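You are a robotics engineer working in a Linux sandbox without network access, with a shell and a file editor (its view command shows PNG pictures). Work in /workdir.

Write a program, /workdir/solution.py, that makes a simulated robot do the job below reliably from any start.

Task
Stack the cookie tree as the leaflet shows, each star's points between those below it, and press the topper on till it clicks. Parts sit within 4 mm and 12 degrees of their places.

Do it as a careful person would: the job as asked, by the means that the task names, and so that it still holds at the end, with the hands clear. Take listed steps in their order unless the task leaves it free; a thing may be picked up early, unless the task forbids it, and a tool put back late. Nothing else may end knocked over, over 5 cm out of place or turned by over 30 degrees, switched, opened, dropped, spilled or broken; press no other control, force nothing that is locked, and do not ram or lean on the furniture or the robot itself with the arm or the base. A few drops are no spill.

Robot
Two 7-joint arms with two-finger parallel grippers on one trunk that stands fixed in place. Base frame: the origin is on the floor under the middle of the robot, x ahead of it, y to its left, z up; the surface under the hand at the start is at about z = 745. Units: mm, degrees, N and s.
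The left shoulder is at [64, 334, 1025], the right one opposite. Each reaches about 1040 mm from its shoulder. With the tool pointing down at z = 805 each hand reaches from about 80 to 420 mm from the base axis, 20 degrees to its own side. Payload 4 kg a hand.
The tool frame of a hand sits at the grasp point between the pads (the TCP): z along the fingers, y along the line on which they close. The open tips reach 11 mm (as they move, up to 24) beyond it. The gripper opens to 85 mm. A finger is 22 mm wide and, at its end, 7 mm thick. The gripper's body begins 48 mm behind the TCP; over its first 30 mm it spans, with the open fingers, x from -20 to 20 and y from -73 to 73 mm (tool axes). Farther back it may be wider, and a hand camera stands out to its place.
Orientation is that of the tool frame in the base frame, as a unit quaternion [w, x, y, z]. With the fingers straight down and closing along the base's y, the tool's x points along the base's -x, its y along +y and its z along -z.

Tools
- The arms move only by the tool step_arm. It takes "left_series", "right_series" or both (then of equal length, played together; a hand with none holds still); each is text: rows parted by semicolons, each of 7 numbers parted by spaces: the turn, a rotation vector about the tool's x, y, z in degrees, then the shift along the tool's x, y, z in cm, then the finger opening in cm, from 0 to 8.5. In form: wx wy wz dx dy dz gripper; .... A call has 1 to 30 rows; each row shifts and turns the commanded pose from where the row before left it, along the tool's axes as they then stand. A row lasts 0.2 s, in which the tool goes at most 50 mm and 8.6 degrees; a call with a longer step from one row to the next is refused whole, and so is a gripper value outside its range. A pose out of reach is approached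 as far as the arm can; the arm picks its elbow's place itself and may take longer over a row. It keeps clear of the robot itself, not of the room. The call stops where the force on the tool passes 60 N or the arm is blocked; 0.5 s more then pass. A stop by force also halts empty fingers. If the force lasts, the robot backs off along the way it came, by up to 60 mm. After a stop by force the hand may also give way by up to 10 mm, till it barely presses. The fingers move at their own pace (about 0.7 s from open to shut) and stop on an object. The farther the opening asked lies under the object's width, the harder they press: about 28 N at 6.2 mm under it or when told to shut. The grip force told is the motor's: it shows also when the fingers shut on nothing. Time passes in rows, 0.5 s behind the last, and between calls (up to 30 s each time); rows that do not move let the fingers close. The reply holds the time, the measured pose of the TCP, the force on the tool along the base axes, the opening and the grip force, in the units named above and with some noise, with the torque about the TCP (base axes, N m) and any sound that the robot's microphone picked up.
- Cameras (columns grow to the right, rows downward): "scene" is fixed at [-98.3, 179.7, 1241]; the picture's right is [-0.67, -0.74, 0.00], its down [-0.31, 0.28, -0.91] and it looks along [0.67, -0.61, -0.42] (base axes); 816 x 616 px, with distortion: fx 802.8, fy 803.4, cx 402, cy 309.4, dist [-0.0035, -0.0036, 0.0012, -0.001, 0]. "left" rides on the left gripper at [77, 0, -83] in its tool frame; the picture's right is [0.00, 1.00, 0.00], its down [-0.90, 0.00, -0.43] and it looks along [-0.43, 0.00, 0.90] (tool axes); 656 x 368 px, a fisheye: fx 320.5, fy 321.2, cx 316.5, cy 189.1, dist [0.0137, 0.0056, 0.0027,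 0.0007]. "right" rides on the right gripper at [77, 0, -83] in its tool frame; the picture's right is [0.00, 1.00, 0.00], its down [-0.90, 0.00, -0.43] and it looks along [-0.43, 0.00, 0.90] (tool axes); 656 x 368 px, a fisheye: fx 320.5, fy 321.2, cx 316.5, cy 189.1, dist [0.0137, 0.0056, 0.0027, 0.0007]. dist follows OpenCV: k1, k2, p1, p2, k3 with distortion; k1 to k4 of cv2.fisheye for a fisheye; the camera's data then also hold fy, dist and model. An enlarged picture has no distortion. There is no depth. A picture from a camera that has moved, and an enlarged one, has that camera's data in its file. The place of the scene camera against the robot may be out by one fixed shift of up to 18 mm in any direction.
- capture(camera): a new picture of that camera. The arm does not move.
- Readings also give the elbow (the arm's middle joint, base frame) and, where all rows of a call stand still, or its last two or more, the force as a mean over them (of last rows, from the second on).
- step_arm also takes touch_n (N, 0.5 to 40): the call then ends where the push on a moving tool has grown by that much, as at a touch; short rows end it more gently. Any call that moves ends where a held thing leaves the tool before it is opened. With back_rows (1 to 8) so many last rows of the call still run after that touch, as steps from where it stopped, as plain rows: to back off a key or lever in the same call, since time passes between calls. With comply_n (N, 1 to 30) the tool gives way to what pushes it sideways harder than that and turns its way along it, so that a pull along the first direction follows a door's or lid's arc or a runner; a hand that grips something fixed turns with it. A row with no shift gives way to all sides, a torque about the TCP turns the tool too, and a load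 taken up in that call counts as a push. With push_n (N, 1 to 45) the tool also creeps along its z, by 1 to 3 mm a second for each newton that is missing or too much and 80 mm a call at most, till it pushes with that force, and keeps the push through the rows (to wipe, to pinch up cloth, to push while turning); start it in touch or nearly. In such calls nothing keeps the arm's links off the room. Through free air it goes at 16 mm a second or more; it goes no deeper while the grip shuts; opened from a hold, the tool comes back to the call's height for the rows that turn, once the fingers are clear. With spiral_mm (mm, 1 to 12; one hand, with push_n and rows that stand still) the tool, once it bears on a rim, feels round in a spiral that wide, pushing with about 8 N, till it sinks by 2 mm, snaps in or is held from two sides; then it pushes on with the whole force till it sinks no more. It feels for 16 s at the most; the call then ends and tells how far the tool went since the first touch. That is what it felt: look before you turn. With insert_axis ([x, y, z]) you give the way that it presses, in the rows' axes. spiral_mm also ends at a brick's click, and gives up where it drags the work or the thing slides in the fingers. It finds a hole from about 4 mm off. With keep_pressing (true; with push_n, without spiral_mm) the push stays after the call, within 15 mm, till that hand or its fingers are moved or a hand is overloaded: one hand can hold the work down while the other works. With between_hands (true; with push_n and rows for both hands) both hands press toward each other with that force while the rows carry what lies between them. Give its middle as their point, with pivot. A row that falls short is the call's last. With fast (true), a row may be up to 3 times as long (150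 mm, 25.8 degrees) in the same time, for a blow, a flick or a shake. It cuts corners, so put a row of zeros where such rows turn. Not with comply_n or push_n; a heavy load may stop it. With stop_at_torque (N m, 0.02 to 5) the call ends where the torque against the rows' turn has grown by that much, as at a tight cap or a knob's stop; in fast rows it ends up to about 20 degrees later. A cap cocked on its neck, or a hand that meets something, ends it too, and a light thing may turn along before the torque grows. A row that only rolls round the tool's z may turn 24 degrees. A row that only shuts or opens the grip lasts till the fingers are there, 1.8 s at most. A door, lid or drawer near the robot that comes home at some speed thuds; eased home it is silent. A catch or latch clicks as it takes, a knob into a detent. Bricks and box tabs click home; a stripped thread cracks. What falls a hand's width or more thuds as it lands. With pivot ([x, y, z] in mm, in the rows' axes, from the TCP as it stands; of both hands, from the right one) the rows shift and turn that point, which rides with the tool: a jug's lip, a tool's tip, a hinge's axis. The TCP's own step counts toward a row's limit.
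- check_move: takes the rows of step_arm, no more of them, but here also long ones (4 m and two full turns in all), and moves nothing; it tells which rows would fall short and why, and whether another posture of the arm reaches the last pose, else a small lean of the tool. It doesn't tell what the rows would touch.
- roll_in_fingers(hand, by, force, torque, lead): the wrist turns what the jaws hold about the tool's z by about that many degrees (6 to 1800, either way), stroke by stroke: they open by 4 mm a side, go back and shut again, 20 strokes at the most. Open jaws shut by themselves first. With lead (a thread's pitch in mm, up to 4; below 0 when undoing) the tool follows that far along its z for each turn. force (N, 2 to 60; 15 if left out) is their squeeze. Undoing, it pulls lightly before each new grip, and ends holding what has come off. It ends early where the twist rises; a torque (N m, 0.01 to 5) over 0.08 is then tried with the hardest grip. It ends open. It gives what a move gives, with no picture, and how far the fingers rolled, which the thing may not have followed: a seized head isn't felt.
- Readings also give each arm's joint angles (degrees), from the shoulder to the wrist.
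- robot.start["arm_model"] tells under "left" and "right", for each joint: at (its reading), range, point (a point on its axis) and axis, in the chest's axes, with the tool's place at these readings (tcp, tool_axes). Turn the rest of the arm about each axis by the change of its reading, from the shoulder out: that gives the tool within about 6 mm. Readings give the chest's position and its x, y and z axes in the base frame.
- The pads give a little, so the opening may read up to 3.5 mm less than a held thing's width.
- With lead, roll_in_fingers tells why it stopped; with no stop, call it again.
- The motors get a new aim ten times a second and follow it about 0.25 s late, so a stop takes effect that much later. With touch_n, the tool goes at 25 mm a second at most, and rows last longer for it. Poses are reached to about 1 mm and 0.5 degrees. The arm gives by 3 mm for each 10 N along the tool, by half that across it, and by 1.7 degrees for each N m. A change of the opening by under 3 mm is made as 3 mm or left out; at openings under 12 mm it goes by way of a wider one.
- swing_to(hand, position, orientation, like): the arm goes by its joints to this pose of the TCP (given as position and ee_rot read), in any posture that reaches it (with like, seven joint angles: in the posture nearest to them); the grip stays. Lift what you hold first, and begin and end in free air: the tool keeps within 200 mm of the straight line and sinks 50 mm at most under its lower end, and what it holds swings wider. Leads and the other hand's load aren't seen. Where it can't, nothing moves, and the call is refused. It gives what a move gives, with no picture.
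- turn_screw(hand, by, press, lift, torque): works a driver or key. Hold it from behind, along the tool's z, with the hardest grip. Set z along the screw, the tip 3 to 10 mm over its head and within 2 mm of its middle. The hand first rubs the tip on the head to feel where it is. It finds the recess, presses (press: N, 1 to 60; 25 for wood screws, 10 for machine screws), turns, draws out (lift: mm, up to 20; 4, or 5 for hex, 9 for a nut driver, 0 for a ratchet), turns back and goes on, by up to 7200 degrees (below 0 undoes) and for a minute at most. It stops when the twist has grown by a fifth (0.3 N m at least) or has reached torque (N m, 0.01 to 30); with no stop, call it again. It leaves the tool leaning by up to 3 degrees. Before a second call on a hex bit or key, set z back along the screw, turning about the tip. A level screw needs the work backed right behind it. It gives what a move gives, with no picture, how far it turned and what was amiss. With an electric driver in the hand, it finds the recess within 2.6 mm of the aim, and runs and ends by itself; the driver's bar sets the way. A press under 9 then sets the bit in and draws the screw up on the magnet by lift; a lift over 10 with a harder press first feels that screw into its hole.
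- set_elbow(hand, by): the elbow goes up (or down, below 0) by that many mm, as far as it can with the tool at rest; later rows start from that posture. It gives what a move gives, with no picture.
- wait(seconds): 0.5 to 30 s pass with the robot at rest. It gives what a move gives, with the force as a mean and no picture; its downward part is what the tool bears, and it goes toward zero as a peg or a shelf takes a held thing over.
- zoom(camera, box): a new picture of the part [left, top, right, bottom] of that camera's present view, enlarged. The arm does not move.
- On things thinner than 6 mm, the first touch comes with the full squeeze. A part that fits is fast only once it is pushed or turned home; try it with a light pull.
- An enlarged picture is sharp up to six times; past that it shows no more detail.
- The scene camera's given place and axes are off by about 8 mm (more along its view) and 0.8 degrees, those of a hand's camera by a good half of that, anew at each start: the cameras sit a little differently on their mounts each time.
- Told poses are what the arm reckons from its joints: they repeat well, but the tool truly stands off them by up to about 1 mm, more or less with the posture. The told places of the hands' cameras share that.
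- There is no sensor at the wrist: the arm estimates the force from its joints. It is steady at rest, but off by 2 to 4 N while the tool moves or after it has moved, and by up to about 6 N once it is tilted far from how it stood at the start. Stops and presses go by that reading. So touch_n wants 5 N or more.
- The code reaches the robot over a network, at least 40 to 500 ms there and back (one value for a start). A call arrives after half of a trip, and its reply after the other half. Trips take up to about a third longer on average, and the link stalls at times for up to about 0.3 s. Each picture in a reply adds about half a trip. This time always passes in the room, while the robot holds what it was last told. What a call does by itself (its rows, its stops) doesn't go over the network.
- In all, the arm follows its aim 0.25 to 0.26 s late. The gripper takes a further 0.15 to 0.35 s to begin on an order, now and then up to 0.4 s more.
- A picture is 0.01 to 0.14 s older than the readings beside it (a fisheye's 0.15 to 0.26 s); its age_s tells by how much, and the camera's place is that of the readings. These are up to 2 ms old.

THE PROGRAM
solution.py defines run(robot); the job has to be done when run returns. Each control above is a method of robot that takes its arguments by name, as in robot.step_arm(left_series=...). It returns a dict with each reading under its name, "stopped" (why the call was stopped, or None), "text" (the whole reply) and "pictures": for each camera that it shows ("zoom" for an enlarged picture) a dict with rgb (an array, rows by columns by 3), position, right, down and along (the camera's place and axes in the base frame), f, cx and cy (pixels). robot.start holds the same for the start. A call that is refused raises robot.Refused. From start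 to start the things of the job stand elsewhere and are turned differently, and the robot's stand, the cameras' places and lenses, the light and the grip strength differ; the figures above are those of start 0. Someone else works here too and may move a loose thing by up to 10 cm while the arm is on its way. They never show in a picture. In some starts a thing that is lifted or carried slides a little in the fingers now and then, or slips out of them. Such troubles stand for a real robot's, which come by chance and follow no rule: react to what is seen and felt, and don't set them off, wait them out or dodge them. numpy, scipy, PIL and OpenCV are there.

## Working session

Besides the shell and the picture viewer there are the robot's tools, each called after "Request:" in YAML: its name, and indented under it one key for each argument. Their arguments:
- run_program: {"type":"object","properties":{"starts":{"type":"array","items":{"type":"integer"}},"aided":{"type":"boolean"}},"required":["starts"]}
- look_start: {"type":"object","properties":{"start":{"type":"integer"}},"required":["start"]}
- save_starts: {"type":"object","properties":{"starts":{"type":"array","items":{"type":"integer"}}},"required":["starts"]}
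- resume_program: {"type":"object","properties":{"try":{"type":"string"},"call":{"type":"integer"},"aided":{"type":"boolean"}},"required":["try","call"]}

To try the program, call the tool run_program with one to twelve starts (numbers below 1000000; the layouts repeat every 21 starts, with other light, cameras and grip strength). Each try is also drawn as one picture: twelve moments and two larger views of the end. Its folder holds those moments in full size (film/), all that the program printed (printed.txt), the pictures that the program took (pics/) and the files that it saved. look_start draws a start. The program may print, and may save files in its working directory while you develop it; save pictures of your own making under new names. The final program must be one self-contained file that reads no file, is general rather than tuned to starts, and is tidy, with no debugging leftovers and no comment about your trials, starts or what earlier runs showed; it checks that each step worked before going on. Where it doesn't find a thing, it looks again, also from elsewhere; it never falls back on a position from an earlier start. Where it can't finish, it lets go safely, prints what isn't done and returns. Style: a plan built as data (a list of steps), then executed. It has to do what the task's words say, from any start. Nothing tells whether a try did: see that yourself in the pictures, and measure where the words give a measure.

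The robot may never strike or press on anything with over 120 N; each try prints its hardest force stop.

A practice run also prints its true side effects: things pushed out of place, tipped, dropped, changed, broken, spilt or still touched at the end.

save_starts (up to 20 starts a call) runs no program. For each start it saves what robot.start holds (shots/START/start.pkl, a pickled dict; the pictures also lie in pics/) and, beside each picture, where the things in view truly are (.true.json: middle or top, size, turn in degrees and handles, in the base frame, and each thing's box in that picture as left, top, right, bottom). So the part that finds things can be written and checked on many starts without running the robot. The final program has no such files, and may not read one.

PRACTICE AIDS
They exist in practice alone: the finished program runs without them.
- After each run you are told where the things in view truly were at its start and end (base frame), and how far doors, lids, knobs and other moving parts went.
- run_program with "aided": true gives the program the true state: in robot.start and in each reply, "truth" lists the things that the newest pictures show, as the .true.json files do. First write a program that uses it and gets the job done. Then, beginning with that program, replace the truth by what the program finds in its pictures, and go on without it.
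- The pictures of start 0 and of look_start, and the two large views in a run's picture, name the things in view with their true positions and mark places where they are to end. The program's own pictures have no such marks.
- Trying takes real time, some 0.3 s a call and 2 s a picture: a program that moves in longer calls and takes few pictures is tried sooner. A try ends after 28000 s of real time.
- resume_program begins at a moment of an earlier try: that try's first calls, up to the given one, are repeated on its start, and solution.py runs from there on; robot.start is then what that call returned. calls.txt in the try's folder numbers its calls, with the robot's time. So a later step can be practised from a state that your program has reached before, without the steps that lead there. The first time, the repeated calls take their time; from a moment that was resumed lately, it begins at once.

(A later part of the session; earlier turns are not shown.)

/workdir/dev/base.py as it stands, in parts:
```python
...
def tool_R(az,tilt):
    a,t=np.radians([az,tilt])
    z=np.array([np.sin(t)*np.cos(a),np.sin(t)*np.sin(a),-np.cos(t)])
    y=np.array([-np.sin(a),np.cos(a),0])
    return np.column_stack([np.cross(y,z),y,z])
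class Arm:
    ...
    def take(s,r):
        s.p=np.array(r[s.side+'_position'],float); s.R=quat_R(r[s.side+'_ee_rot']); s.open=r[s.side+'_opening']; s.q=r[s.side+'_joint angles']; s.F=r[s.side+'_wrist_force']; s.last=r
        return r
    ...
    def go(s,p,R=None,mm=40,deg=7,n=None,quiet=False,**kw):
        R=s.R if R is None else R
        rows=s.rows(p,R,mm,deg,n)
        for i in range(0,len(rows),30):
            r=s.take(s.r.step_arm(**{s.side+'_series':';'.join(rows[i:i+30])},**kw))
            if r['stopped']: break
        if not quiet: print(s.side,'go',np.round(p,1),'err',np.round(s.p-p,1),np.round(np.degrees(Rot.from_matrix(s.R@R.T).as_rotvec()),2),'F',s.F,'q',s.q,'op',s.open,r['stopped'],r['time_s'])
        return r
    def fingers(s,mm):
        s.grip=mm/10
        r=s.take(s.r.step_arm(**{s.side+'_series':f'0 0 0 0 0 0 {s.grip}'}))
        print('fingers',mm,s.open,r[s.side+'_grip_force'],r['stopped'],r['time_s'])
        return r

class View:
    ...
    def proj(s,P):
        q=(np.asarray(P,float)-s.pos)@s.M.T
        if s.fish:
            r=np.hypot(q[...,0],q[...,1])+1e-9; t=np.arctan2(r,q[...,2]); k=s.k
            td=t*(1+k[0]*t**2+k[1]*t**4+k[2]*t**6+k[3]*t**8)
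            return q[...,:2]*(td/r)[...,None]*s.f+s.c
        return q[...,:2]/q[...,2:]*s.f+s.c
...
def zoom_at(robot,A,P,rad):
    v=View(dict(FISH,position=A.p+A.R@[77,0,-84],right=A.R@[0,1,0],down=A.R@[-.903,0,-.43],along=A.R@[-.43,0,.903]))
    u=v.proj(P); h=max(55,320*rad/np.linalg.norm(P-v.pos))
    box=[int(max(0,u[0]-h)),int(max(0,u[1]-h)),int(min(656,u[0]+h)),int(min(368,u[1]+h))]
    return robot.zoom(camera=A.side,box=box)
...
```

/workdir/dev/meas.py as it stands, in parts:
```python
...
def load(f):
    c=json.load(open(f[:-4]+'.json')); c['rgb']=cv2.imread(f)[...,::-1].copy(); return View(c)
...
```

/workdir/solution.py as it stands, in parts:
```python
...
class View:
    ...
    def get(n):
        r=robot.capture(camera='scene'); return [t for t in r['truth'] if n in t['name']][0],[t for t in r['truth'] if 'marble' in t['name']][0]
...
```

View /workdir/pics/b.png

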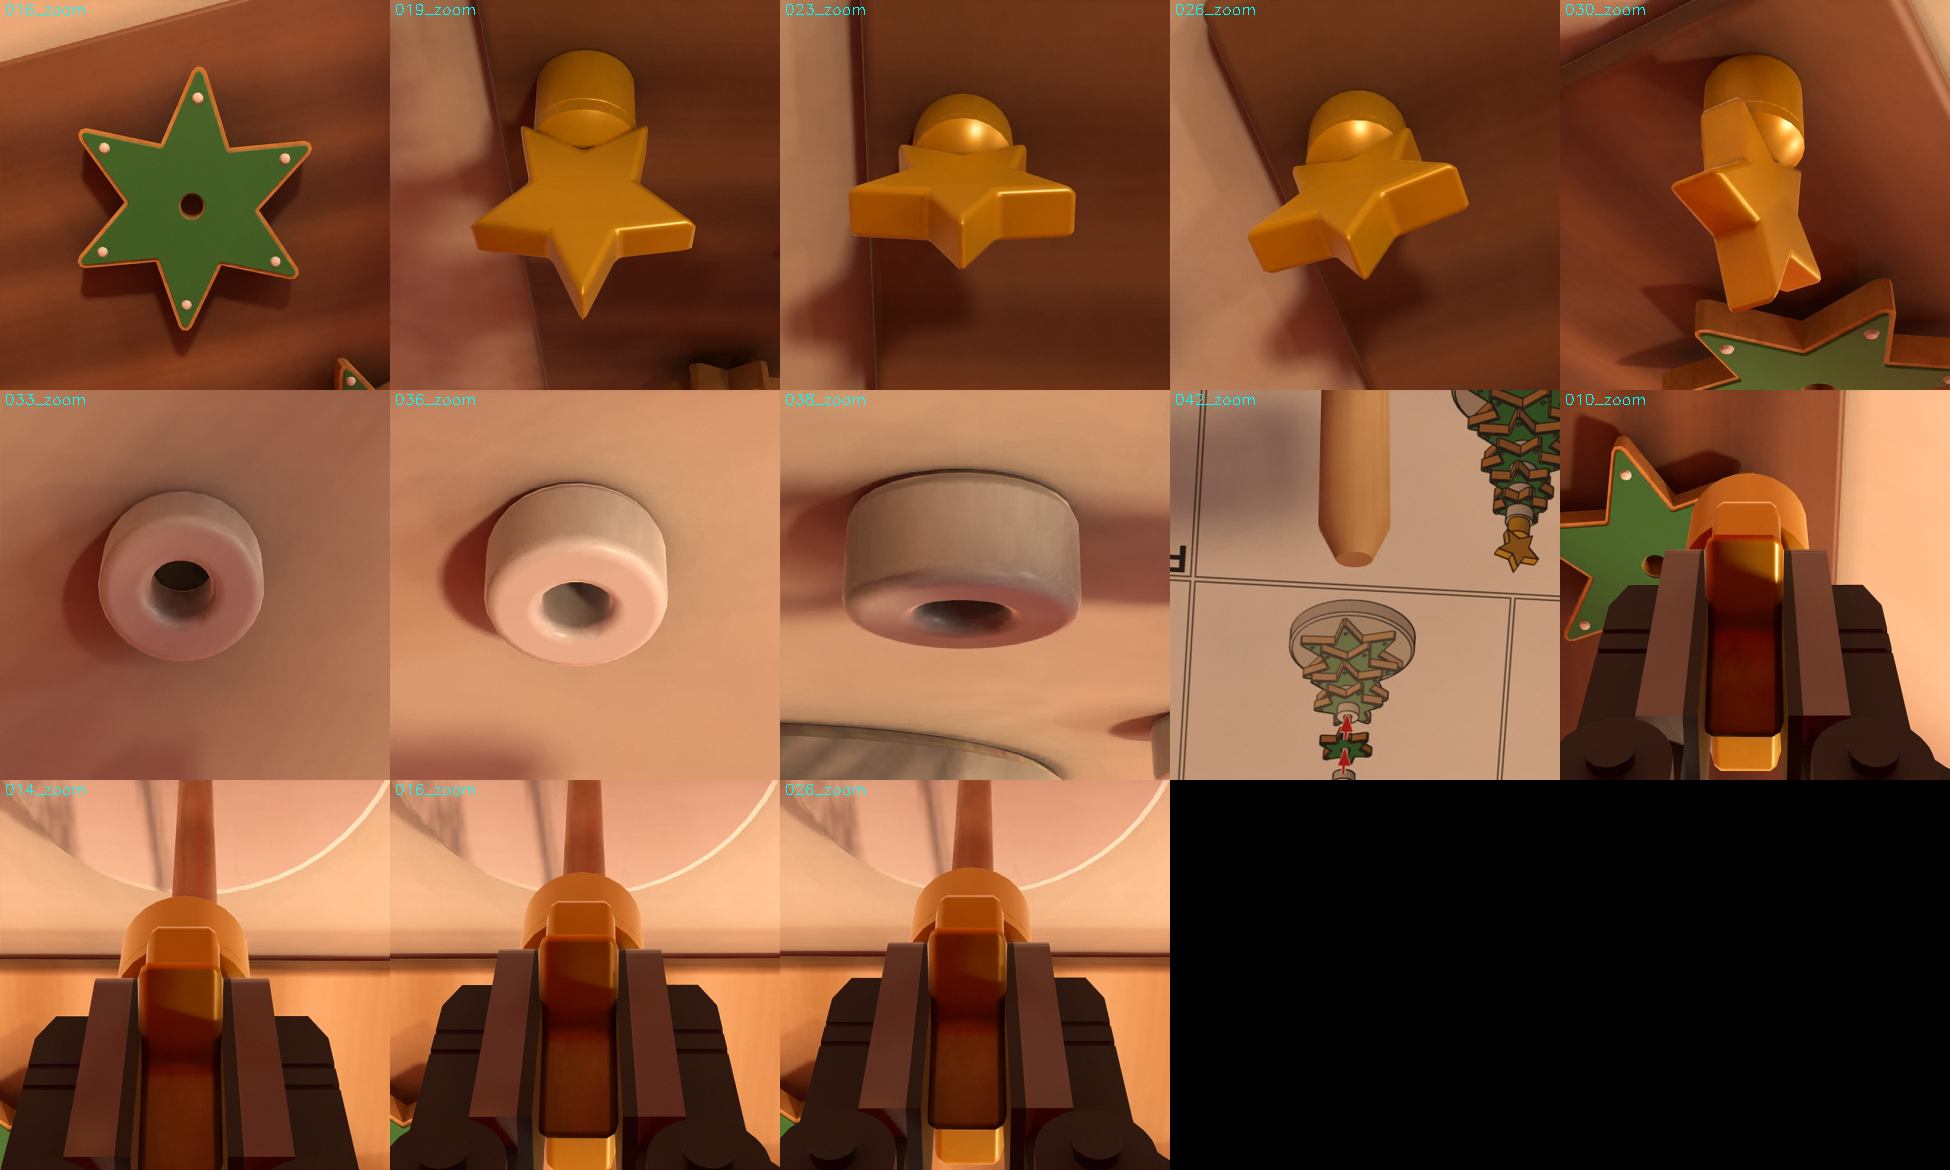

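```bash
cd /workdir && grep -E "^(==|fingers|seat)" runs/007_start0/printed.txt | cut -c1-70 | paste - - - - | cut -c1-220; cat runs/010_start21/log.txt | cut -c1-150; tail -5 runs/010_start0/printed.txt | cut -c1-400; ls runs/010_start0/film; python3 - <<'E'
import pickle
d=pickle.load(open('shots/0/start.pkl','rb')); print([k for k in d]); print(d['arm_model']['right'])
E
```

```text
== giant 60.00000000000001	fingers 57.099999999999994 62.9 19.8 None 13.1	seat [ 621.2 -435.7  768.7]	fingers 75.1 76.0 0.0 None 30.4
== mint [ 379. -664.  745.]	fingers 17 23.6 27.0 None 43.0	seat [ 621.1 -435.6  778.3]	fingers 35 34.7 0.1 None 60.5
== large 13.0	fingers 49.6 55.2 24.7 None 71.7	seat [ 621.  -436.   786.6]	fingers 67.6 67.6 0.2 None 87.8
== mint [ 448. -482.  745.]	fingers 17 24.5 27.2 None 98.1	seat [ 620.9 -435.7  800.4]	fingers 35 35.3 0.1 None 115.3
== broad 26.0	fingers 42.1 47.7 22.3 None 125.9	seat [ 620.7 -436.3  810.1]	fingers 60.1 60.5 0.1 None 141.0
== mint [472. -24. 745.]	fingers 17 24.8 27.2 None 153.0	seat [ 620.9 -436.3  824.4]	fingers 35 34.7 0.0 None 169.4
== medium 39.0	fingers 34.6 40.9 24.7 None 179.7	seat [ 620.7 -436.4  834. ]	fingers 52.6 52.7 0.1 None 194.0
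== mint [ 514. -390.  745.]	fingers 17 25.1 26.7 None 205.8	seat [ 621.2 -435.9  846.9]	fingers 35 35.3 0.1 None 220.3
== small 52.0	fingers 27.1 33.5 24.4 None 232.7	seat [ 620.7 -436.   856.7]	fingers 45.1 45.0 0.0 None 246.5
== mint [ 554. -862.  745.]	fingers 17 25.1 27.1 None 258.5	seat [ 621.4 -436.   869.5]	fingers 35 35.6 0.1 None 272.6
== tiny 5.0	fingers 20.6 26.7 23.9 None 283.5	seat [ 621.  -435.9  881.5]	fingers 38.6 38.4 0.1 None 298.5
== mint [ 798. -780.  745.]	fingers 17 17.1 0.1 None 309.3	seat [ 620.9 -436.   890.7]	fingers 35 35.3 0.0 None 322.5
== topper			
fingers 0 51.5 28.5 None 10.6
large 22 35 gripped [573.0, -680.0, 767.0] -78.0 0
   off (0, 9) z 916 918.4 dF [-2.4  1.9  3.5] False tilt 3 stand [621.0, -436.0] 0
   off (0, 9) z 912 912.3 dF [-1.  -0.5  4.3] False tilt 12 stand [621.0, -436.0] 0
fingers 69 69.6 0.1 None 26.3
fingers 0 49.9 30.0 None 33.6
large 22 35 gripped [573.0, -680.0, 767.0] -77.0 0
   off (2.5, 0) z 905 908.9 dF [ 0.5 -0.3  5.2] False tilt 18 stand [621.0, -436.0] 0
fingers 69 69.1 0.0 None 47.2
fingers 0 69.6 31.4 None 55.0
large 34 8 gripped [570.0, -683.0, 768.0] -78.0 7
   off (0, 9) z 916 920.7 dF [0.1 0.2 1.3] True tilt 12 stand [621.0, -436.0] 0
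fingers 85 84.8 0.1 None 69.0
fingers 0 69.6 30.3 None 76.2
large 34 8 gripped [570.0, -685.0, 767.0] -78.0 7
   off (2.5, 0) z 905 905.4 dF [-2.8 -0.4  0.9] False tilt 7 stand [621.0, -436.0] 0
fingers 85 85.1 0.1 None 91.1
fingers 0 73.3 30.7 None 101.5
giant 34 3 gripped [572.0, -190.0, 767.0] -90.0 0
   off (0, 9) z 916 917.6 dF [1.4 2.4 4.8] False tilt 0 stand [621.0, -436.0] 0
   off (0, 9) z 912 916.3 dF [3.2 2.5 2.4] True tilt 0 stand [621.0, -436.0] 0
fingers 85 84.8 0.1 None 117.9
fingers 0 71.2 30.5 None 125.4
giant 34 3 gripped [571.0, -186.0, 767.0] -89.0 1
   off (2.5, 0) z 905 918.3 dF [ 2.  -0.1  1. ] True tilt 0 stand [621.0, -436.0] 0
   off (2.5, 0) z 800 917.8 dF [ 3.  -0.5  0.3] True tilt 0 stand [621.0, -436.0] 0
fingers 85 85.1 0.1 None 141.4
00_0s.png
01_14s.png
02_27s.png
03_35s.png
04_48s.png
05_63s.png
06_69s.png
07_86s.png
08_94s.png
09_107s.png
10_125s.png
11_134s.png
['stopped', 'text', 'time_s', 'left_position', 'left_ee_rot', 'left_wrist_force', 'left_moment', 'left_opening', 'left_grip_force', 'left_joint angles', 'left_elbow', 'right_position', 'right_ee_rot', 'right_wrist_force', 'right_moment', 'right_opening', 'right_grip_force', 'right_joint angles', 'right_elbow', 'chest position', 'chest axes', 'pictures', 'arm_model']
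{'at': [-0.14, 3.55, 28.85, 96.16, -1.68, 80.77, -150.91], 'range': [[-175.0, 175.0], [-126.0, 126.0], [-175.0, 175.0], [2.0, 145.0], [-175.0, 175.0], [-117.0, 117.0], [-175.0, 175.0]], 'point': [[60.0, -330.0, -128.4], [60.0, -335.4, 0.0], [73.0, -341.8, 210.0], [89.1, -336.2, 419.8], [271.7, -431.1, 386.0], [363.0, -482.0, 368.9], [362.9, -481.9, 201.5]], 'axis': [[0.0, 0.0, 1.0], [0.0025, 1.0, 0.0], [-0.0619, 0.0002, -0.9981], [0.4838, 0.8747, -0.0299], [-0.8613, 0.4819, 0.1611], [0.4881, 0.8728, -0.001], [0.0012, 0.0005, 1.0]], 'slides': [False, False, False, False, False, False, False], 'tcp': [362.8, -482.0, 59.4], 'tool_axes': [[-1.0, 0.0022, 0.0012], [0.0022, 1.0, -0.0005], [-0.0012, -0.0005, -1.0]]}
```

View /workdir/runs/010_start0/film.png

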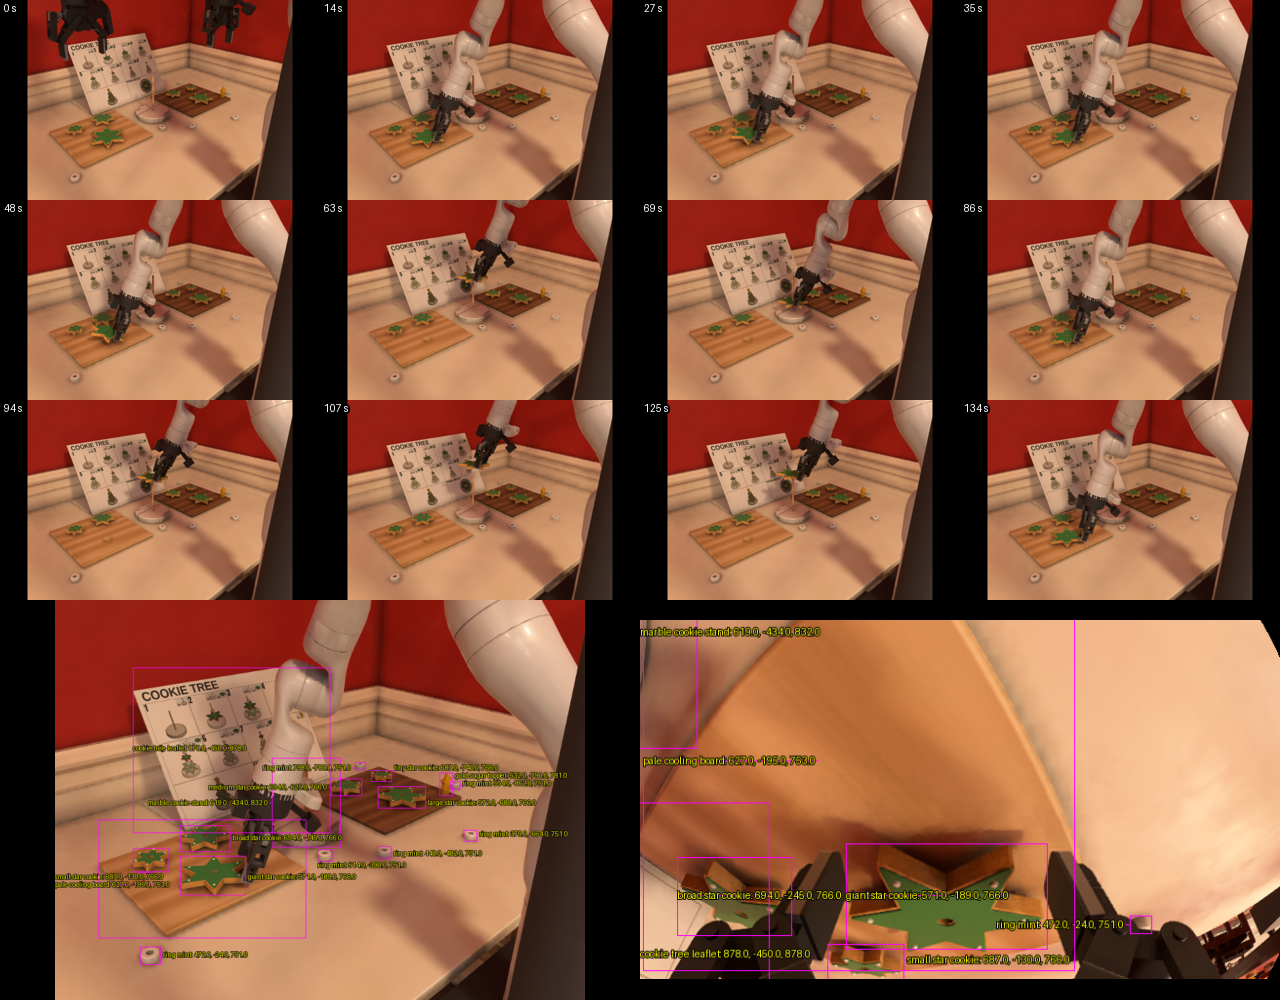

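```bash
cd /workdir && cat > dev/e8.py <<'E'
import sys
def ext(w): return 24-(57.15-np.sqrt(57.15**2-(w/2-5.1)**2))*13/13.9
def run(robot):
    so=sys.stdout; sys.stdout=open('log.txt','w'); rec=[]
    try: run2(robot,rec)
    finally:
        sys.stdout.close(); sys.stdout=so; pickle.dump(rec,open('rec.pkl','wb'))
def run2(robot,rec):
    L=Arm(robot,'left'); R=Arm(robot,'right'); up=np.array([0,0,1.])
    def keep(tag,r):
        r=dict(r); r['pictures']={k:{a:b for a,b in v.items() if a!='rgb'} for k,v in r['pictures'].items()}; rec.append((tag,r)); return r
    L.go([L.p[0],L.p[1],max(L.p[2],1060)],quiet=True)
    L.go([350,330,1100],tool_R(0,0),quiet=True)
    R.go([R.p[0],R.p[1],max(R.p[2],1020)],quiet=True)
    T={}; done=set()
    for p,az,tilt in (([370,-790,1020],0,0),([580,-760,1040],0,18),([610,-450,1040],10,15),([590,-110,1040],35,15),([380,-120,1020],50,0),([370,-450,1020],5,0)):
        R.go(p,tool_R(az,tilt),quiet=True)
        r=keep('survey',robot.capture(camera='right')); v=View(r['pictures']['right'])
        for t in r['truth']:
            key=(t['name'],tuple(t['centre'])); T[key]=t; u=v.proj(np.array(t['centre']))
            if t['name'][:4] in('ring','gold') and key not in done and 130<u[0]<510 and 20<u[1]<240:
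                done.add(key); keep(('far',t),zoom_at(robot,R,np.array(t['centre']),30))
    T=list(T.values()); get=lambda n:[t for t in T if t['name'].startswith(n)]
    keep('fingers',robot.zoom(camera='right',box=[120,225,250,355])); keep('fingers',robot.zoom(camera='right',box=[385,225,515,355]))
    for w in (40,85,40):
        R.fingers(w); robot.wait(seconds=.5)
        keep('fingers',robot.zoom(camera='right',box=[210,190,425,340] if w==40 else [120,200,515,368]))
    R.grip=8.5
    c=np.array(get('giant')[0]['centre'],float); rad=np.degrees(np.arctan2(c[1]+334,c[0]-64))
    R.go([c[0],c[1],1000],tool_R(rad+40,0),quiet=True)
    for daz,tilt,off in ((40,0,(0,0,130)),(40,0,(10,55,70)),(40,0,(10,-55,70)),(40,0,(50,0,70)),(130,0,(20,0,80)),(220,0,(20,0,80)),(40,20,(-40,0,70))):
        Rt=tool_R(rad+daz,tilt); f=tool_R(rad+daz,90)[:,2]
        R.go(c+f*off[0]+Rt[:,1]*off[1]+up*off[2],Rt,quiet=True)
        keep('calib',zoom_at(robot,R,c+up*6,72))
    sq=[8,10,12,15,20,70]; k0=int(abs(robot.start['right_position'][0]*10))%6
    for k,(n,Rr) in enumerate(zip(['giant','large','broad','medium','small','tiny'],[62.5,55,47.5,40,32.5,26])):
        t=get(n)[0]; c=np.array(t['centre'],float); c[2]=761
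        rad=np.degrees(np.arctan2(c[1]+334,c[0]-64)); az=rad+10+(t['yaw']+30-rad-10)%60
        if n in('large','medium','tiny'): az=rad+20+(t['yaw']+30-rad-20)%60
        Rt=tool_R(az,20); f=tool_R(az,90)[:,2]; width=Rr+2.6
        tcp=c-f*(Rr*.866+5)+up*1.5-Rt@[11,0,ext(width)]
        if n=='tiny' or n=='large':
            g=np.array(get('gold')[0]['centre']); d=(g-c)[:2]
            if -190<d@f[:2]<0 and abs(d@Rt[:2,1])<85: print(n,'skip'); continue
        R.grip=min(85,width+16)/10
        R.go([R.p[0],R.p[1],980],quiet=True); R.go([tcp[0],tcp[1],980],Rt,quiet=True)
        R.go(tcp+up*10,Rt,quiet=True); R.go(tcp,Rt,touch_n=6,quiet=True)
        s=sq[(k+k0)%6]; print(k,n,'squeeze',s,end=' '); R.fingers(max(0,width-s))
        R.go(tcp+up*15,Rt,quiet=True); r=robot.wait(seconds=3); print('    held',r['right_opening'],r['right_grip_force'],r.get('heard'))
        keep(('held',n),zoom_at(robot,R,c+up*26,Rr+10))
        R.go(tcp+up*.5,Rt,touch_n=6,quiet=True); R.grip=min(85,width+16)/10
        R.take(robot.step_arm(right_series=f'0 0 0 0 0 0 {R.grip}'))
    R.go([R.p[0],R.p[1],980],quiet=True)
E
cat dev/base.py dev/e8.py > solution.py
```

```text
(no output)
```

Request:
run_program:
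  starts: [2,3,7,12,15,18,19,35,38,26]
  aided: true

```text
start 2: the program ran to its end; ended at 137 s after 99 calls; force stops 0; side effects: st star2 broken; st star4 broken; picture: runs/011_start2/film.png
truly, at the start (base frame, mm): marble cookie stand middle [588.0, -424.0, 832.0], turned -88.0 degrees; giant star cookie middle [576.0, -191.0, 766.0], turned -90.0 degrees; ring mint middle [393.0, -224.0, 751.0], turned 169.0 degrees; large star cookie middle [486.0, -681.0, 766.0], turned -77.0 degrees; ring mint middle [470.0, -383.0, 751.0], turned 46.0 degrees; broad star cookie middle [697.0, -247.0, 766.0], turned -64.0 degrees; ring mint middle [794.0, -22.0, 751.0], turned 144.0 degrees; medium star cookie middle [608.0, -626.0, 766.0], turned -51.0 degrees; ring mint middle [451.0, -479.0, 751.0], turned -138.0 degrees; small star cookie middle [691.0, -131.0, 766.0], turned -38.0 degrees; ring mint middle [707.0, -475.0, 751.0], turned -52.0 degrees; tiny star cookie middle [601.0, -741.0, 766.0], turned -25.0 degrees; ring mint middle [648.0, -805.0, 761.0], turned -160.0 degrees; gold sugar topper middle [438.0, -803.0, 781.0], turned -77.0 degrees; dark cooling board middle [541.0, -676.0, 753.0], turned -90.0 degrees; pale cooling board middle [631.0, -196.0, 753.0], turned -90.0 degrees
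truly, at the end (base frame, mm): marble cookie stand middle [588.0, -424.0, 832.0], turned -88.0 degrees; giant star cookie middle [576.0, -191.0, 766.0], turned -90.0 degrees; ring mint middle [393.0, -224.0, 751.0], turned 169.0 degrees; large star cookie middle [486.0, -681.0, 766.0], turned -77.0 degrees; ring mint middle [470.0, -383.0, 751.0], turned 46.0 degrees; broad star cookie middle [698.0, -246.0, 766.0], turned -62.0 degrees; ring mint middle [794.0, -22.0, 751.0], turned 144.0 degrees; medium star cookie middle [608.0, -626.0, 766.0], turned -51.0 degrees; ring mint middle [451.0, -479.0, 751.0], turned -138.0 degrees; small star cookie middle [692.0, -132.0, 766.0], turned -38.0 degrees; ring mint middle [707.0, -475.0, 751.0], turned -52.0 degrees; tiny star cookie middle [601.0, -741.0, 766.0], turned -25.0 degrees; ring mint middle [648.0, -805.0, 761.0], turned -160.0 degrees; gold sugar topper middle [438.0, -803.0, 781.0], turned -77.0 degrees; pale cooling board middle [631.0, -196.0, 753.0], turned -90.0 degrees; cookie tree leaflet middle [877.0, -366.0, 878.0], turned -91.0 degrees

start 3: the program ran to its end; ended at 139 s after 98 calls; force stops 0; side effects: st star4 broken; picture: runs/011_start3/film.png
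truly, at the start (base frame, mm): marble cookie stand middle [549.0, -434.0, 832.0], turned -96.0 degrees; giant star cookie middle [572.0, -190.0, 766.0], turned -90.0 degrees; ring mint middle [396.0, -404.0, 751.0], turned 100.0 degrees; large star cookie middle [572.0, -680.0, 766.0], turned -77.0 degrees; ring mint middle [449.0, -242.0, 751.0], turned -170.0 degrees; broad star cookie middle [694.0, -245.0, 766.0], turned -64.0 degrees; ring mint middle [488.0, -16.0, 751.0], turned -149.0 degrees; medium star cookie middle [694.0, -625.0, 766.0], turned -51.0 degrees; ring mint middle [399.0, -556.0, 751.0], turned 91.0 degrees; small star cookie middle [687.0, -130.0, 766.0], turned -38.0 degrees; ring mint middle [664.0, -503.0, 751.0], turned 7.0 degrees; tiny star cookie middle [687.0, -740.0, 766.0], turned -25.0 degrees; ring mint middle [622.0, -817.0, 757.0], turned -154.0 degrees; gold sugar topper middle [522.0, -785.0, 781.0], turned -172.0 degrees; pale cooling board middle [627.0, -195.0, 753.0], turned -90.0 degrees; dark cooling board middle [627.0, -675.0, 753.0], turned -90.0 degrees
truly, at the end (base frame, mm): marble cookie stand middle [549.0, -434.0, 832.0], turned -96.0 degrees; giant star cookie middle [572.0, -190.0, 766.0], turned -90.0 degrees; ring mint middle [396.0, -404.0, 751.0], turned 100.0 degrees; large star cookie middle [572.0, -680.0, 766.0], turned -77.0 degrees; ring mint middle [449.0, -242.0, 751.0], turned -170.0 degrees; broad star cookie middle [694.0, -245.0, 766.0], turned -64.0 degrees; ring mint middle [488.0, -16.0, 751.0], turned -149.0 degrees; medium star cookie middle [695.0, -625.0, 766.0], turned -51.0 degrees; ring mint middle [399.0, -556.0, 751.0], turned 91.0 degrees; small star cookie middle [688.0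, -129.0, 766.0], turned -37.0 degrees; ring mint middle [664.0, -503.0, 751.0], turned 7.0 degrees; tiny star cookie middle [687.0, -740.0, 766.0], turned -25.0 degrees; ring mint middle [622.0, -817.0, 757.0], turned -154.0 degrees; gold sugar topper middle [522.0, -785.0, 781.0], turned -173.0 degrees; pale cooling board middle [627.0, -195.0, 753.0], turned -90.0 degrees; cookie tree leaflet middle [880.0, -421.0, 878.0], turned -90.0 degrees

start 7: the program ran to its end; ended at 147 s after 98 calls; force stops 0; side effects: none; picture: runs/011_start7/film.png
truly, at the start (base frame, mm): marble cookie stand middle [550.0, -533.0, 832.0], turned -92.0 degrees; giant star cookie middle [552.0, -294.0, 766.0], turned -91.0 degrees; ring mint middle [692.0, -494.0, 751.0], turned -108.0 degrees; large star cookie middle [532.0, -820.0, 766.0], turned -88.0 degrees; ring mint middle [428.0, -622.0, 751.0], turned 124.0 degrees; broad star cookie middle [673.0, -351.0, 766.0], turned -65.0 degrees; ring mint middle [768.0, -126.0, 751.0], turned 3.0 degrees; medium star cookie middle [662.0, -790.0, 766.0], turned -62.0 degrees; ring mint middle [688.0, -580.0, 751.0], turned -86.0 degrees; small star cookie middle [668.0, -236.0, 766.0], turned -39.0 degrees; ring mint middle [675.0, -696.0, 756.0], turned -27.0 degrees; tiny star cookie middle [633.0, -901.0, 766.0], turned -36.0 degrees; ring mint middle [531.0, -704.0, 761.0], turned 83.0 degrees; gold sugar topper middle [455.0, -918.0, 781.0], turned 139.0 degrees; pale cooling board middle [607.0, -300.0, 753.0], turned -91.0 degrees
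truly, at the end (base frame, mm): marble cookie stand middle [550.0, -533.0, 832.0], turned -92.0 degrees; giant star cookie middle [553.0, -294.0, 766.0], turned -91.0 degrees; ring mint middle [692.0, -494.0, 751.0], turned -108.0 degrees; large star cookie middle [531.0, -821.0, 766.0], turned -88.0 degrees; ring mint middle [428.0, -622.0, 751.0], turned 124.0 degrees; broad star cookie middle [674.0, -350.0, 766.0], turned -63.0 degrees; ring mint middle [768.0, -126.0, 751.0], turned 3.0 degrees; medium star cookie middle [663.0, -790.0, 766.0], turned -61.0 degrees; ring mint middle [688.0, -580.0, 751.0], turned -86.0 degrees; small star cookie middle [669.0, -235.0, 766.0], turned -37.0 degrees; ring mint middle [675.0, -696.0, 756.0], turned -27.0 degrees; tiny star cookie middle [633.0, -901.0, 766.0], turned -36.0 degrees; ring mint middle [531.0, -704.0, 761.0], turned 83.0 degrees; gold sugar topper middle [455.0, -918.0, 781.0], turned 139.0 degrees; pale cooling board middle [607.0, -300.0, 753.0], turned -91.0 degrees; cookie tree leaflet middle [882.0, -519.0, 878.0], turned -89.0 degrees

start 12: the program ran to its end; ended at 136 s after 98 calls; force stops 0; side effects: st star2 broken; picture: runs/011_start12/film.png
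truly, at the start (base frame, mm): marble cookie stand middle [568.0, -430.0, 832.0], turned -84.0 degrees; giant star cookie middle [572.0, -190.0, 766.0], turned -90.0 degrees; ring mint middle [689.0, -391.0, 751.0], turned 143.0 degrees; large star cookie middle [572.0, -680.0, 766.0], turned -77.0 degrees; ring mint middle [645.0, 5.0, 751.0], turned -113.0 degrees; broad star cookie middle [694.0, -245.0, 766.0], turned -64.0 degrees; ring mint middle [509.0, -10.0, 751.0], turned 110.0 degrees; medium star cookie middle [694.0, -625.0, 766.0], turned -51.0 degrees; ring mint middle [460.0, -622.0, 751.0], turned 116.0 degrees; small star cookie middle [687.0, -130.0, 766.0], turned -38.0 degrees; ring mint middle [696.0, -493.0, 751.0], turned -175.0 degrees; tiny star cookie middle [687.0, -740.0, 766.0], turned -25.0 degrees; ring mint middle [612.0, -817.0, 757.0], turned 18.0 degrees; gold sugar topper middle [532.0, -790.0, 781.0], turned -90.0 degrees; pale cooling board middle [627.0, -195.0, 753.0], turned -90.0 degrees; dark cooling board middle [627.0, -675.0, 753.0], turned -90.0 degrees
truly, at the end (base frame, mm): marble cookie stand middle [568.0, -430.0, 832.0], turned -84.0 degrees; giant star cookie middle [573.0, -189.0, 766.0], turned -90.0 degrees; ring mint middle [689.0, -391.0, 751.0], turned 143.0 degrees; large star cookie middle [572.0, -680.0, 766.0], turned -77.0 degrees; ring mint middle [645.0, 5.0, 751.0], turned -113.0 degrees; broad star cookie middle [695.0, -244.0, 766.0], turned -64.0 degrees; ring mint middle [509.0, -10.0, 751.0], turned 110.0 degrees; medium star cookie middle [694.0, -625.0, 766.0], turned -51.0 degrees; ring mint middle [460.0, -622.0, 751.0], turned 116.0 degrees; small star cookie middle [687.0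, -130.0, 766.0], turned -39.0 degrees; ring mint middle [696.0, -493.0, 751.0], turned -175.0 degrees; tiny star cookie middle [687.0, -740.0, 766.0], turned -25.0 degrees; ring mint middle [612.0, -817.0, 757.0], turned 18.0 degrees; gold sugar topper middle [532.0, -790.0, 781.0], turned -90.0 degrees; pale cooling board middle [627.0, -195.0, 753.0], turned -90.0 degrees; cookie tree leaflet middle [875.0, -446.0, 878.0], turned -90.0 degrees

start 15: the program crashed; ended at 83 s after 64 calls; force stops 0; side effects: st star0 broken; picture: runs/011_start15/film.png
truly, at the start (base frame, mm): marble cookie stand middle [579.0, -422.0, 832.0], turned -94.0 degrees; giant star cookie middle [576.0, -176.0, 766.0], turned -90.0 degrees; ring mint middle [400.0, -375.0, 751.0], turned 35.0 degrees; large star cookie middle [537.0, -721.0, 766.0], turned -69.0 degrees; ring mint middle [472.0, -407.0, 751.0], turned 88.0 degrees; broad star cookie middle [698.0, -232.0, 766.0], turned -64.0 degrees; ring mint middle [528.0, -299.0, 761.0], turned -67.0 degrees; medium star cookie middle [650.0, -649.0, 766.0], turned -43.0 degrees; ring mint middle [737.0, -454.0, 751.0], turned 176.0 degrees; small star cookie middle [692.0, -117.0, 766.0], turned -38.0 degrees; ring mint middle [708.0, -516.0, 751.0], turned 69.0 degrees; tiny star cookie middle [660.0, -764.0, 766.0], turned -17.0 degrees; ring mint middle [741.0, -793.0, 757.0], turned 141.0 degrees; gold sugar topper middle [522.0, -841.0, 781.0], turned -22.0 degrees; pale cooling board middle [631.0, -181.0, 753.0], turned -90.0 degrees; dark cooling board middle [591.0, -709.0, 753.0], turned -82.0 degrees
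truly, at the end (base frame, mm): marble cookie stand middle [579.0, -422.0, 832.0], turned -94.0 degrees; giant star cookie middle [576.0, -173.0, 766.0], turned -89.0 degrees; ring mint middle [400.0, -375.0, 751.0], turned 35.0 degrees; large star cookie middle [537.0, -721.0, 766.0], turned -69.0 degrees; ring mint middle [472.0, -407.0, 751.0], turned 88.0 degrees; broad star cookie middle [698.0, -232.0, 766.0], turned -64.0 degrees; ring mint middle [528.0, -299.0, 761.0], turned -67.0 degrees; medium star cookie middle [650.0, -649.0, 766.0], turned -43.0 degrees; ring mint middle [737.0, -454.0, 751.0], turned 176.0 degrees; small star cookie middle [692.0, -117.0, 766.0], turned -38.0 degrees; ring mint middle [708.0, -516.0, 751.0], turned 69.0 degrees; tiny star cookie middle [660.0, -764.0, 766.0], turned -17.0 degrees; ring mint middle [741.0, -793.0, 757.0], turned 141.0 degrees; gold sugar topper middle [522.0, -841.0, 781.0], turned -22.0 degrees; dark cooling board middle [591.0, -709.0, 753.0], turned -82.0 degrees; pale cooling board middle [631.0, -181.0, 753.0], turned -90.0 degrees
Traceback (most recent call last):
  File "solution.py", line 64, in run
    try: run2(robot,rec)
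         ~~~~^^^^^^^^^^^
  File "solution.py", line 109, in run2
    keep(('held',n),zoom_at(robot,R,c+up*26,Rr+10))
                    ~~~~~~~^^^^^^^^^^^^^^^^^^^^^^^
  File "solution.py", line 57, in zoom_at
    return robot.zoom(camera=A.side,box=box)
           ~~~~~~~~~~^^^^^^^^^^^^^^^^^^^^^^^
Refused: -1 is not a number from 0 to 368

start 18: the program ran to its end; ended at 145 s after 99 calls; force stops 0; side effects: st star0 broken; st star2 broken; st star3 broken; picture: runs/011_start18/film.png
truly, at the start (base frame, mm): marble cookie stand middle [608.0, -440.0, 832.0], turned -92.0 degrees; giant star cookie middle [622.0, -190.0, 766.0], turned -90.0 degrees; ring mint middle [475.0, -402.0, 751.0], turned 156.0 degrees; large star cookie middle [619.0, -724.0, 766.0], turned -75.0 degrees; ring mint middle [499.0, -270.0, 751.0], turned 2.0 degrees; broad star cookie middle [744.0, -245.0, 766.0], turned -64.0 degrees; ring mint middle [445.0, -221.0, 751.0], turned -106.0 degrees; medium star cookie middle [740.0, -665.0, 766.0], turned -49.0 degrees; ring mint middle [744.0, -472.0, 751.0], turned -6.0 degrees; small star cookie middle [737.0, -130.0, 766.0], turned -38.0 degrees; ring mint middle [776.0, -416.0, 751.0], turned -38.0 degrees; tiny star cookie middle [736.0, -780.0, 766.0], turned -23.0 degrees; ring mint middle [423.0, -630.0, 751.0], turned -132.0 degrees; gold sugar topper middle [583.0, -835.0, 781.0], turned -88.0 degrees; pale cooling board middle [677.0, -195.0, 753.0], turned -90.0 degrees
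truly, at the end (base frame, mm): marble cookie stand middle [608.0, -440.0, 832.0], turned -92.0 degrees; giant star cookie middle [623.0, -188.0, 766.0], turned -90.0 degrees; ring mint middle [475.0, -402.0, 751.0], turned 156.0 degrees; large star cookie middle [619.0, -724.0, 766.0], turned -75.0 degrees; ring mint middle [499.0, -270.0, 751.0], turned 2.0 degrees; broad star cookie middle [746.0, -244.0, 766.0], turned -64.0 degrees; ring mint middle [445.0, -221.0, 751.0], turned -106.0 degrees; medium star cookie middle [740.0, -666.0, 766.0], turned -49.0 degrees; ring mint middle [744.0, -472.0, 751.0], turned -6.0 degrees; small star cookie middle [738.0, -130.0, 766.0], turned -39.0 degrees; ring mint middle [776.0, -416.0, 751.0], turned -38.0 degrees; tiny star cookie middle [736.0, -780.0, 766.0], turned -23.0 degrees; ring mint middle [423.0, -630.0, 751.0], turned -132.0 degrees; gold sugar topper middle [583.0, -835.0, 781.0], turned -88.0 degrees; pale cooling board middle [677.0, -195.0, 753.0], turned -90.0 degrees; cookie tree leaflet middle [932.0, -439.0, 878.0], turned -89.0 degrees

start 19: the program ran to its end; ended at 125 s after 98 calls; force stops 0; side effects: st star0 broken; st star4 broken; picture: runs/011_start19/film.png
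truly, at the start (base frame, mm): marble cookie stand middle [615.0, -433.0, 832.0], turned -83.0 degrees; giant star cookie middle [551.0, -186.0, 766.0], turned -91.0 degrees; ring mint middle [415.0, -577.0, 751.0], turned 139.0 degrees; large star cookie middle [572.0, -680.0, 766.0], turned -77.0 degrees; ring mint middle [471.0, -326.0, 757.0], turned -164.0 degrees; broad star cookie middle [671.0, -244.0, 766.0], turned -65.0 degrees; ring mint middle [612.0, 4.0, 751.0], turned 52.0 degrees; medium star cookie middle [694.0, -625.0, 766.0], turned -51.0 degrees; ring mint middle [738.0, -808.0, 761.0], turned 110.0 degrees; small star cookie middle [667.0, -128.0, 766.0], turned -39.0 degrees; ring mint middle [445.0, -523.0, 751.0], turned 5.0 degrees; tiny star cookie middle [687.0, -740.0, 766.0], turned -25.0 degrees; ring mint middle [835.0, -710.0, 751.0], turned -62.0 degrees; gold sugar topper middle [532.0, -790.0, 781.0], turned -90.0 degrees; pale cooling board middle [606.0, -192.0, 753.0], turned -91.0 degrees; dark cooling board middle [627.0, -675.0, 753.0], turned -90.0 degrees
truly, at the end (base frame, mm): marble cookie stand middle [615.0, -433.0, 832.0], turned -83.0 degrees; giant star cookie middle [552.0, -184.0, 766.0], turned -91.0 degrees; ring mint middle [415.0, -577.0, 751.0], turned 139.0 degrees; large star cookie middle [572.0, -680.0, 766.0], turned -77.0 degrees; ring mint middle [471.0, -326.0, 757.0], turned -164.0 degrees; broad star cookie middle [673.0, -245.0, 766.0], turned -66.0 degrees; ring mint middle [612.0, 4.0, 751.0], turned 52.0 degrees; medium star cookie middle [694.0, -625.0, 766.0], turned -51.0 degrees; ring mint middle [738.0, -808.0, 761.0], turned 110.0 degrees; small star cookie middle [667.0, -127.0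, 766.0], turned -39.0 degrees; ring mint middle [445.0, -523.0, 751.0], turned 5.0 degrees; tiny star cookie middle [687.0, -740.0, 766.0], turned -25.0 degrees; ring mint middle [835.0, -710.0, 751.0], turned -62.0 degrees; gold sugar topper middle [532.0, -790.0, 781.0], turned -90.0 degrees; pale cooling board middle [606.0, -192.0, 753.0], turned -91.0 degrees; cookie tree leaflet middle [876.0, -446.0, 878.0], turned -91.0 degrees

start 35: the program crashed; ended at 141 s after 86 calls; force stops 0; side effects: st star0 broken; picture: runs/011_start35/film.png
truly, at the start (base frame, mm): marble cookie stand middle [649.0, -472.0, 832.0], turned -174.0 degrees; giant star cookie middle [569.0, -217.0, 766.0], turned -92.0 degrees; ring mint middle [373.0, -371.0, 751.0], turned -92.0 degrees; large star cookie middle [457.0, -758.0, 766.0], turned -82.0 degrees; ring mint middle [733.0, -75.0, 757.0], turned 179.0 degrees; broad star cookie middle [689.0, -276.0, 766.0], turned -66.0 degrees; ring mint middle [569.0, -112.0, 761.0], turned -38.0 degrees; medium star cookie middle [583.0, -714.0, 766.0], turned -56.0 degrees; ring mint middle [485.0, -873.0, 761.0], turned 18.0 degrees; small star cookie middle [686.0, -161.0, 766.0], turned -40.0 degrees; ring mint middle [679.0, -629.0, 751.0], turned -178.0 degrees; tiny star cookie middle [567.0, -828.0, 766.0], turned -30.0 degrees; ring mint middle [404.0, -507.0, 751.0], turned 111.0 degrees; gold sugar topper middle [408.0, -865.0, 781.0], turned -95.0 degrees; pale cooling board middle [624.0, -224.0, 753.0], turned -92.0 degrees; dark cooling board middle [512.0, -758.0, 753.0], turned -95.0 degrees
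truly, at the end (base frame, mm): marble cookie stand middle [649.0, -472.0, 832.0], turned -174.0 degrees; giant star cookie middle [570.0, -217.0, 766.0], turned -93.0 degrees; ring mint middle [373.0, -371.0, 751.0], turned -92.0 degrees; large star cookie middle [457.0, -758.0, 766.0], turned -82.0 degrees; ring mint middle [733.0, -75.0, 757.0], turned 179.0 degrees; broad star cookie middle [689.0, -275.0, 766.0], turned -66.0 degrees; ring mint middle [569.0, -112.0, 761.0], turned -38.0 degrees; medium star cookie middle [583.0, -714.0, 766.0], turned -56.0 degrees; ring mint middle [485.0, -873.0, 761.0], turned 18.0 degrees; small star cookie middle [686.0, -161.0, 766.0], turned -40.0 degrees; ring mint middle [679.0, -629.0, 751.0], turned -178.0 degrees; tiny star cookie middle [567.0, -828.0, 766.0], turned -30.0 degrees; ring mint middle [404.0, -507.0, 751.0], turned 111.0 degrees; gold sugar topper middle [408.0, -865.0, 781.0], turned -95.0 degrees; cookie tree leaflet middle [877.0, -558.0, 878.0], turned -89.0 degrees; pale cooling board middle [624.0, -224.0, 753.0], turned -92.0 degrees
Traceback (most recent call last):
  File "solution.py", line 64, in run
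    try: run2(robot,rec)
         ~~~~^^^^^^^^^^^
  File "solution.py", line 109, in run2
    keep(('held',n),zoom_at(robot,R,c+up*26,Rr+10))
                    ~~~~~~~^^^^^^^^^^^^^^^^^^^^^^^
  File "solution.py", line 57, in zoom_at
    return robot.zoom(camera=A.side,box=box)
           ~~~~~~~~~~^^^^^^^^^^^^^^^^^^^^^^^
Refused: -6 is not a number from 0 to 368

start 38: the program ran to its end; ended at 173 s after 98 calls; force stops 0; side effects: st star4 broken; picture: runs/011_start38/film.png
truly, at the start (base frame, mm): marble cookie stand middle [408.0, -392.0, 832.0], turned -178.0 degrees; giant star cookie middle [530.0, -139.0, 766.0], turned -98.0 degrees; ring mint middle [590.0, -444.0, 751.0], turned -7.0 degrees; large star cookie middle [569.0, -658.0, 766.0], turned -77.0 degrees; ring mint middle [598.0, 1.0, 757.0], turned -178.0 degrees; broad star cookie middle [644.0, -210.0, 766.0], turned -72.0 degrees; ring mint middle [768.0, -142.0, 751.0], turned -138.0 degrees; medium star cookie middle [691.0, -604.0, 766.0], turned -51.0 degrees; ring mint middle [638.0, -373.0, 751.0], turned -54.0 degrees; small star cookie middle [653.0, -95.0, 766.0], turned -46.0 degrees; ring mint middle [727.0, -344.0, 751.0], turned -35.0 degrees; tiny star cookie middle [683.0, -719.0, 766.0], turned -25.0 degrees; ring mint middle [794.0, -737.0, 751.0], turned 124.0 degrees; gold sugar topper middle [528.0, -768.0, 781.0], turned -90.0 degrees; pale cooling board middle [584.0, -151.0, 753.0], turned -98.0 degrees; dark cooling board middle [624.0, -654.0, 753.0], turned -90.0 degrees
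truly, at the end (base frame, mm): marble cookie stand middle [408.0, -392.0, 832.0], turned -178.0 degrees; giant star cookie middle [530.0, -138.0, 766.0], turned -98.0 degrees; ring mint middle [590.0, -444.0, 751.0], turned -7.0 degrees; large star cookie middle [569.0, -659.0, 766.0], turned -78.0 degrees; ring mint middle [598.0, 1.0, 757.0], turned -178.0 degrees; broad star cookie middle [645.0, -209.0, 766.0], turned -72.0 degrees; ring mint middle [768.0, -142.0, 751.0], turned -138.0 degrees; medium star cookie middle [691.0, -604.0, 766.0], turned -51.0 degrees; ring mint middle [638.0, -373.0, 751.0], turned -54.0 degrees; small star cookie middle [653.0, -95.0, 766.0], turned -46.0 degrees; ring mint middle [727.0, -344.0, 751.0], turned -35.0 degrees; tiny star cookie middle [683.0, -719.0, 766.0], turned -25.0 degrees; ring mint middle [794.0, -737.0, 751.0], turned 124.0 degrees; gold sugar topper middle [528.0, -768.0, 781.0], turned -90.0 degrees; pale cooling board middle [584.0, -151.0, 753.0], turned -98.0 degrees; cookie tree leaflet middle [882.0, -421.0, 878.0], turned -89.0 degrees

start 26: the program ran to its end; ended at 159 s after 98 calls; force stops 0; side effects: st star3 broken; st star4 broken; picture: runs/011_start26/film.png
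truly, at the start (base frame, mm): marble cookie stand middle [623.0, -434.0, 832.0], turned -91.0 degrees; giant star cookie middle [532.0, -173.0, 766.0], turned -101.0 degrees; ring mint middle [376.0, -451.0, 751.0], turned 179.0 degrees; large star cookie middle [558.0, -686.0, 766.0], turned -77.0 degrees; ring mint middle [515.0, -490.0, 751.0], turned -6.0 degrees; broad star cookie middle [641.0, -250.0, 766.0], turned -75.0 degrees; ring mint middle [509.0, -29.0, 758.0], turned -17.0 degrees; medium star cookie middle [680.0, -631.0, 766.0], turned -51.0 degrees; ring mint middle [555.0, -565.0, 761.0], turned -149.0 degrees; small star cookie middle [656.0, -135.0, 766.0], turned -49.0 degrees; ring mint middle [754.0, -861.0, 751.0], turned -118.0 degrees; tiny star cookie middle [674.0, -746.0, 766.0], turned -25.0 degrees; ring mint middle [442.0, -831.0, 751.0], turned -110.0 degrees; gold sugar topper middle [519.0, -796.0, 781.0], turned -90.0 degrees; pale cooling board middle [585.0, -188.0, 753.0], turned -101.0 degrees; dark cooling board middle [613.0, -681.0, 753.0], turned -90.0 degrees
truly, at the end (base frame, mm): marble cookie stand middle [623.0, -434.0, 832.0], turned -91.0 degrees; giant star cookie middle [532.0, -172.0, 766.0], turned -100.0 degrees; ring mint middle [376.0, -451.0, 751.0], turned 179.0 degrees; large star cookie middle [559.0, -687.0, 766.0], turned -78.0 degrees; ring mint middle [515.0, -490.0, 751.0], turned -6.0 degrees; broad star cookie middle [641.0, -250.0, 766.0], turned -75.0 degrees; ring mint middle [509.0, -29.0, 758.0], turned -18.0 degrees; medium star cookie middle [680.0, -631.0, 766.0], turned -52.0 degrees; ring mint middle [555.0, -565.0, 761.0], turned -149.0 degrees; small star cookie middle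 [656.0, -136.0, 766.0], turned -49.0 degrees; ring mint middle [754.0, -861.0, 751.0], turned -118.0 degrees; tiny star cookie middle [674.0, -746.0, 766.0], turned -25.0 degrees; ring mint middle [442.0, -831.0, 751.0], turned -110.0 degrees; gold sugar topper middle [519.0, -796.0, 781.0], turned -90.0 degrees; pale cooling board middle [585.0, -188.0, 753.0], turned -101.0 degrees; cookie tree leaflet middle [868.0, -455.0, 878.0], turned -90.0 degrees
```

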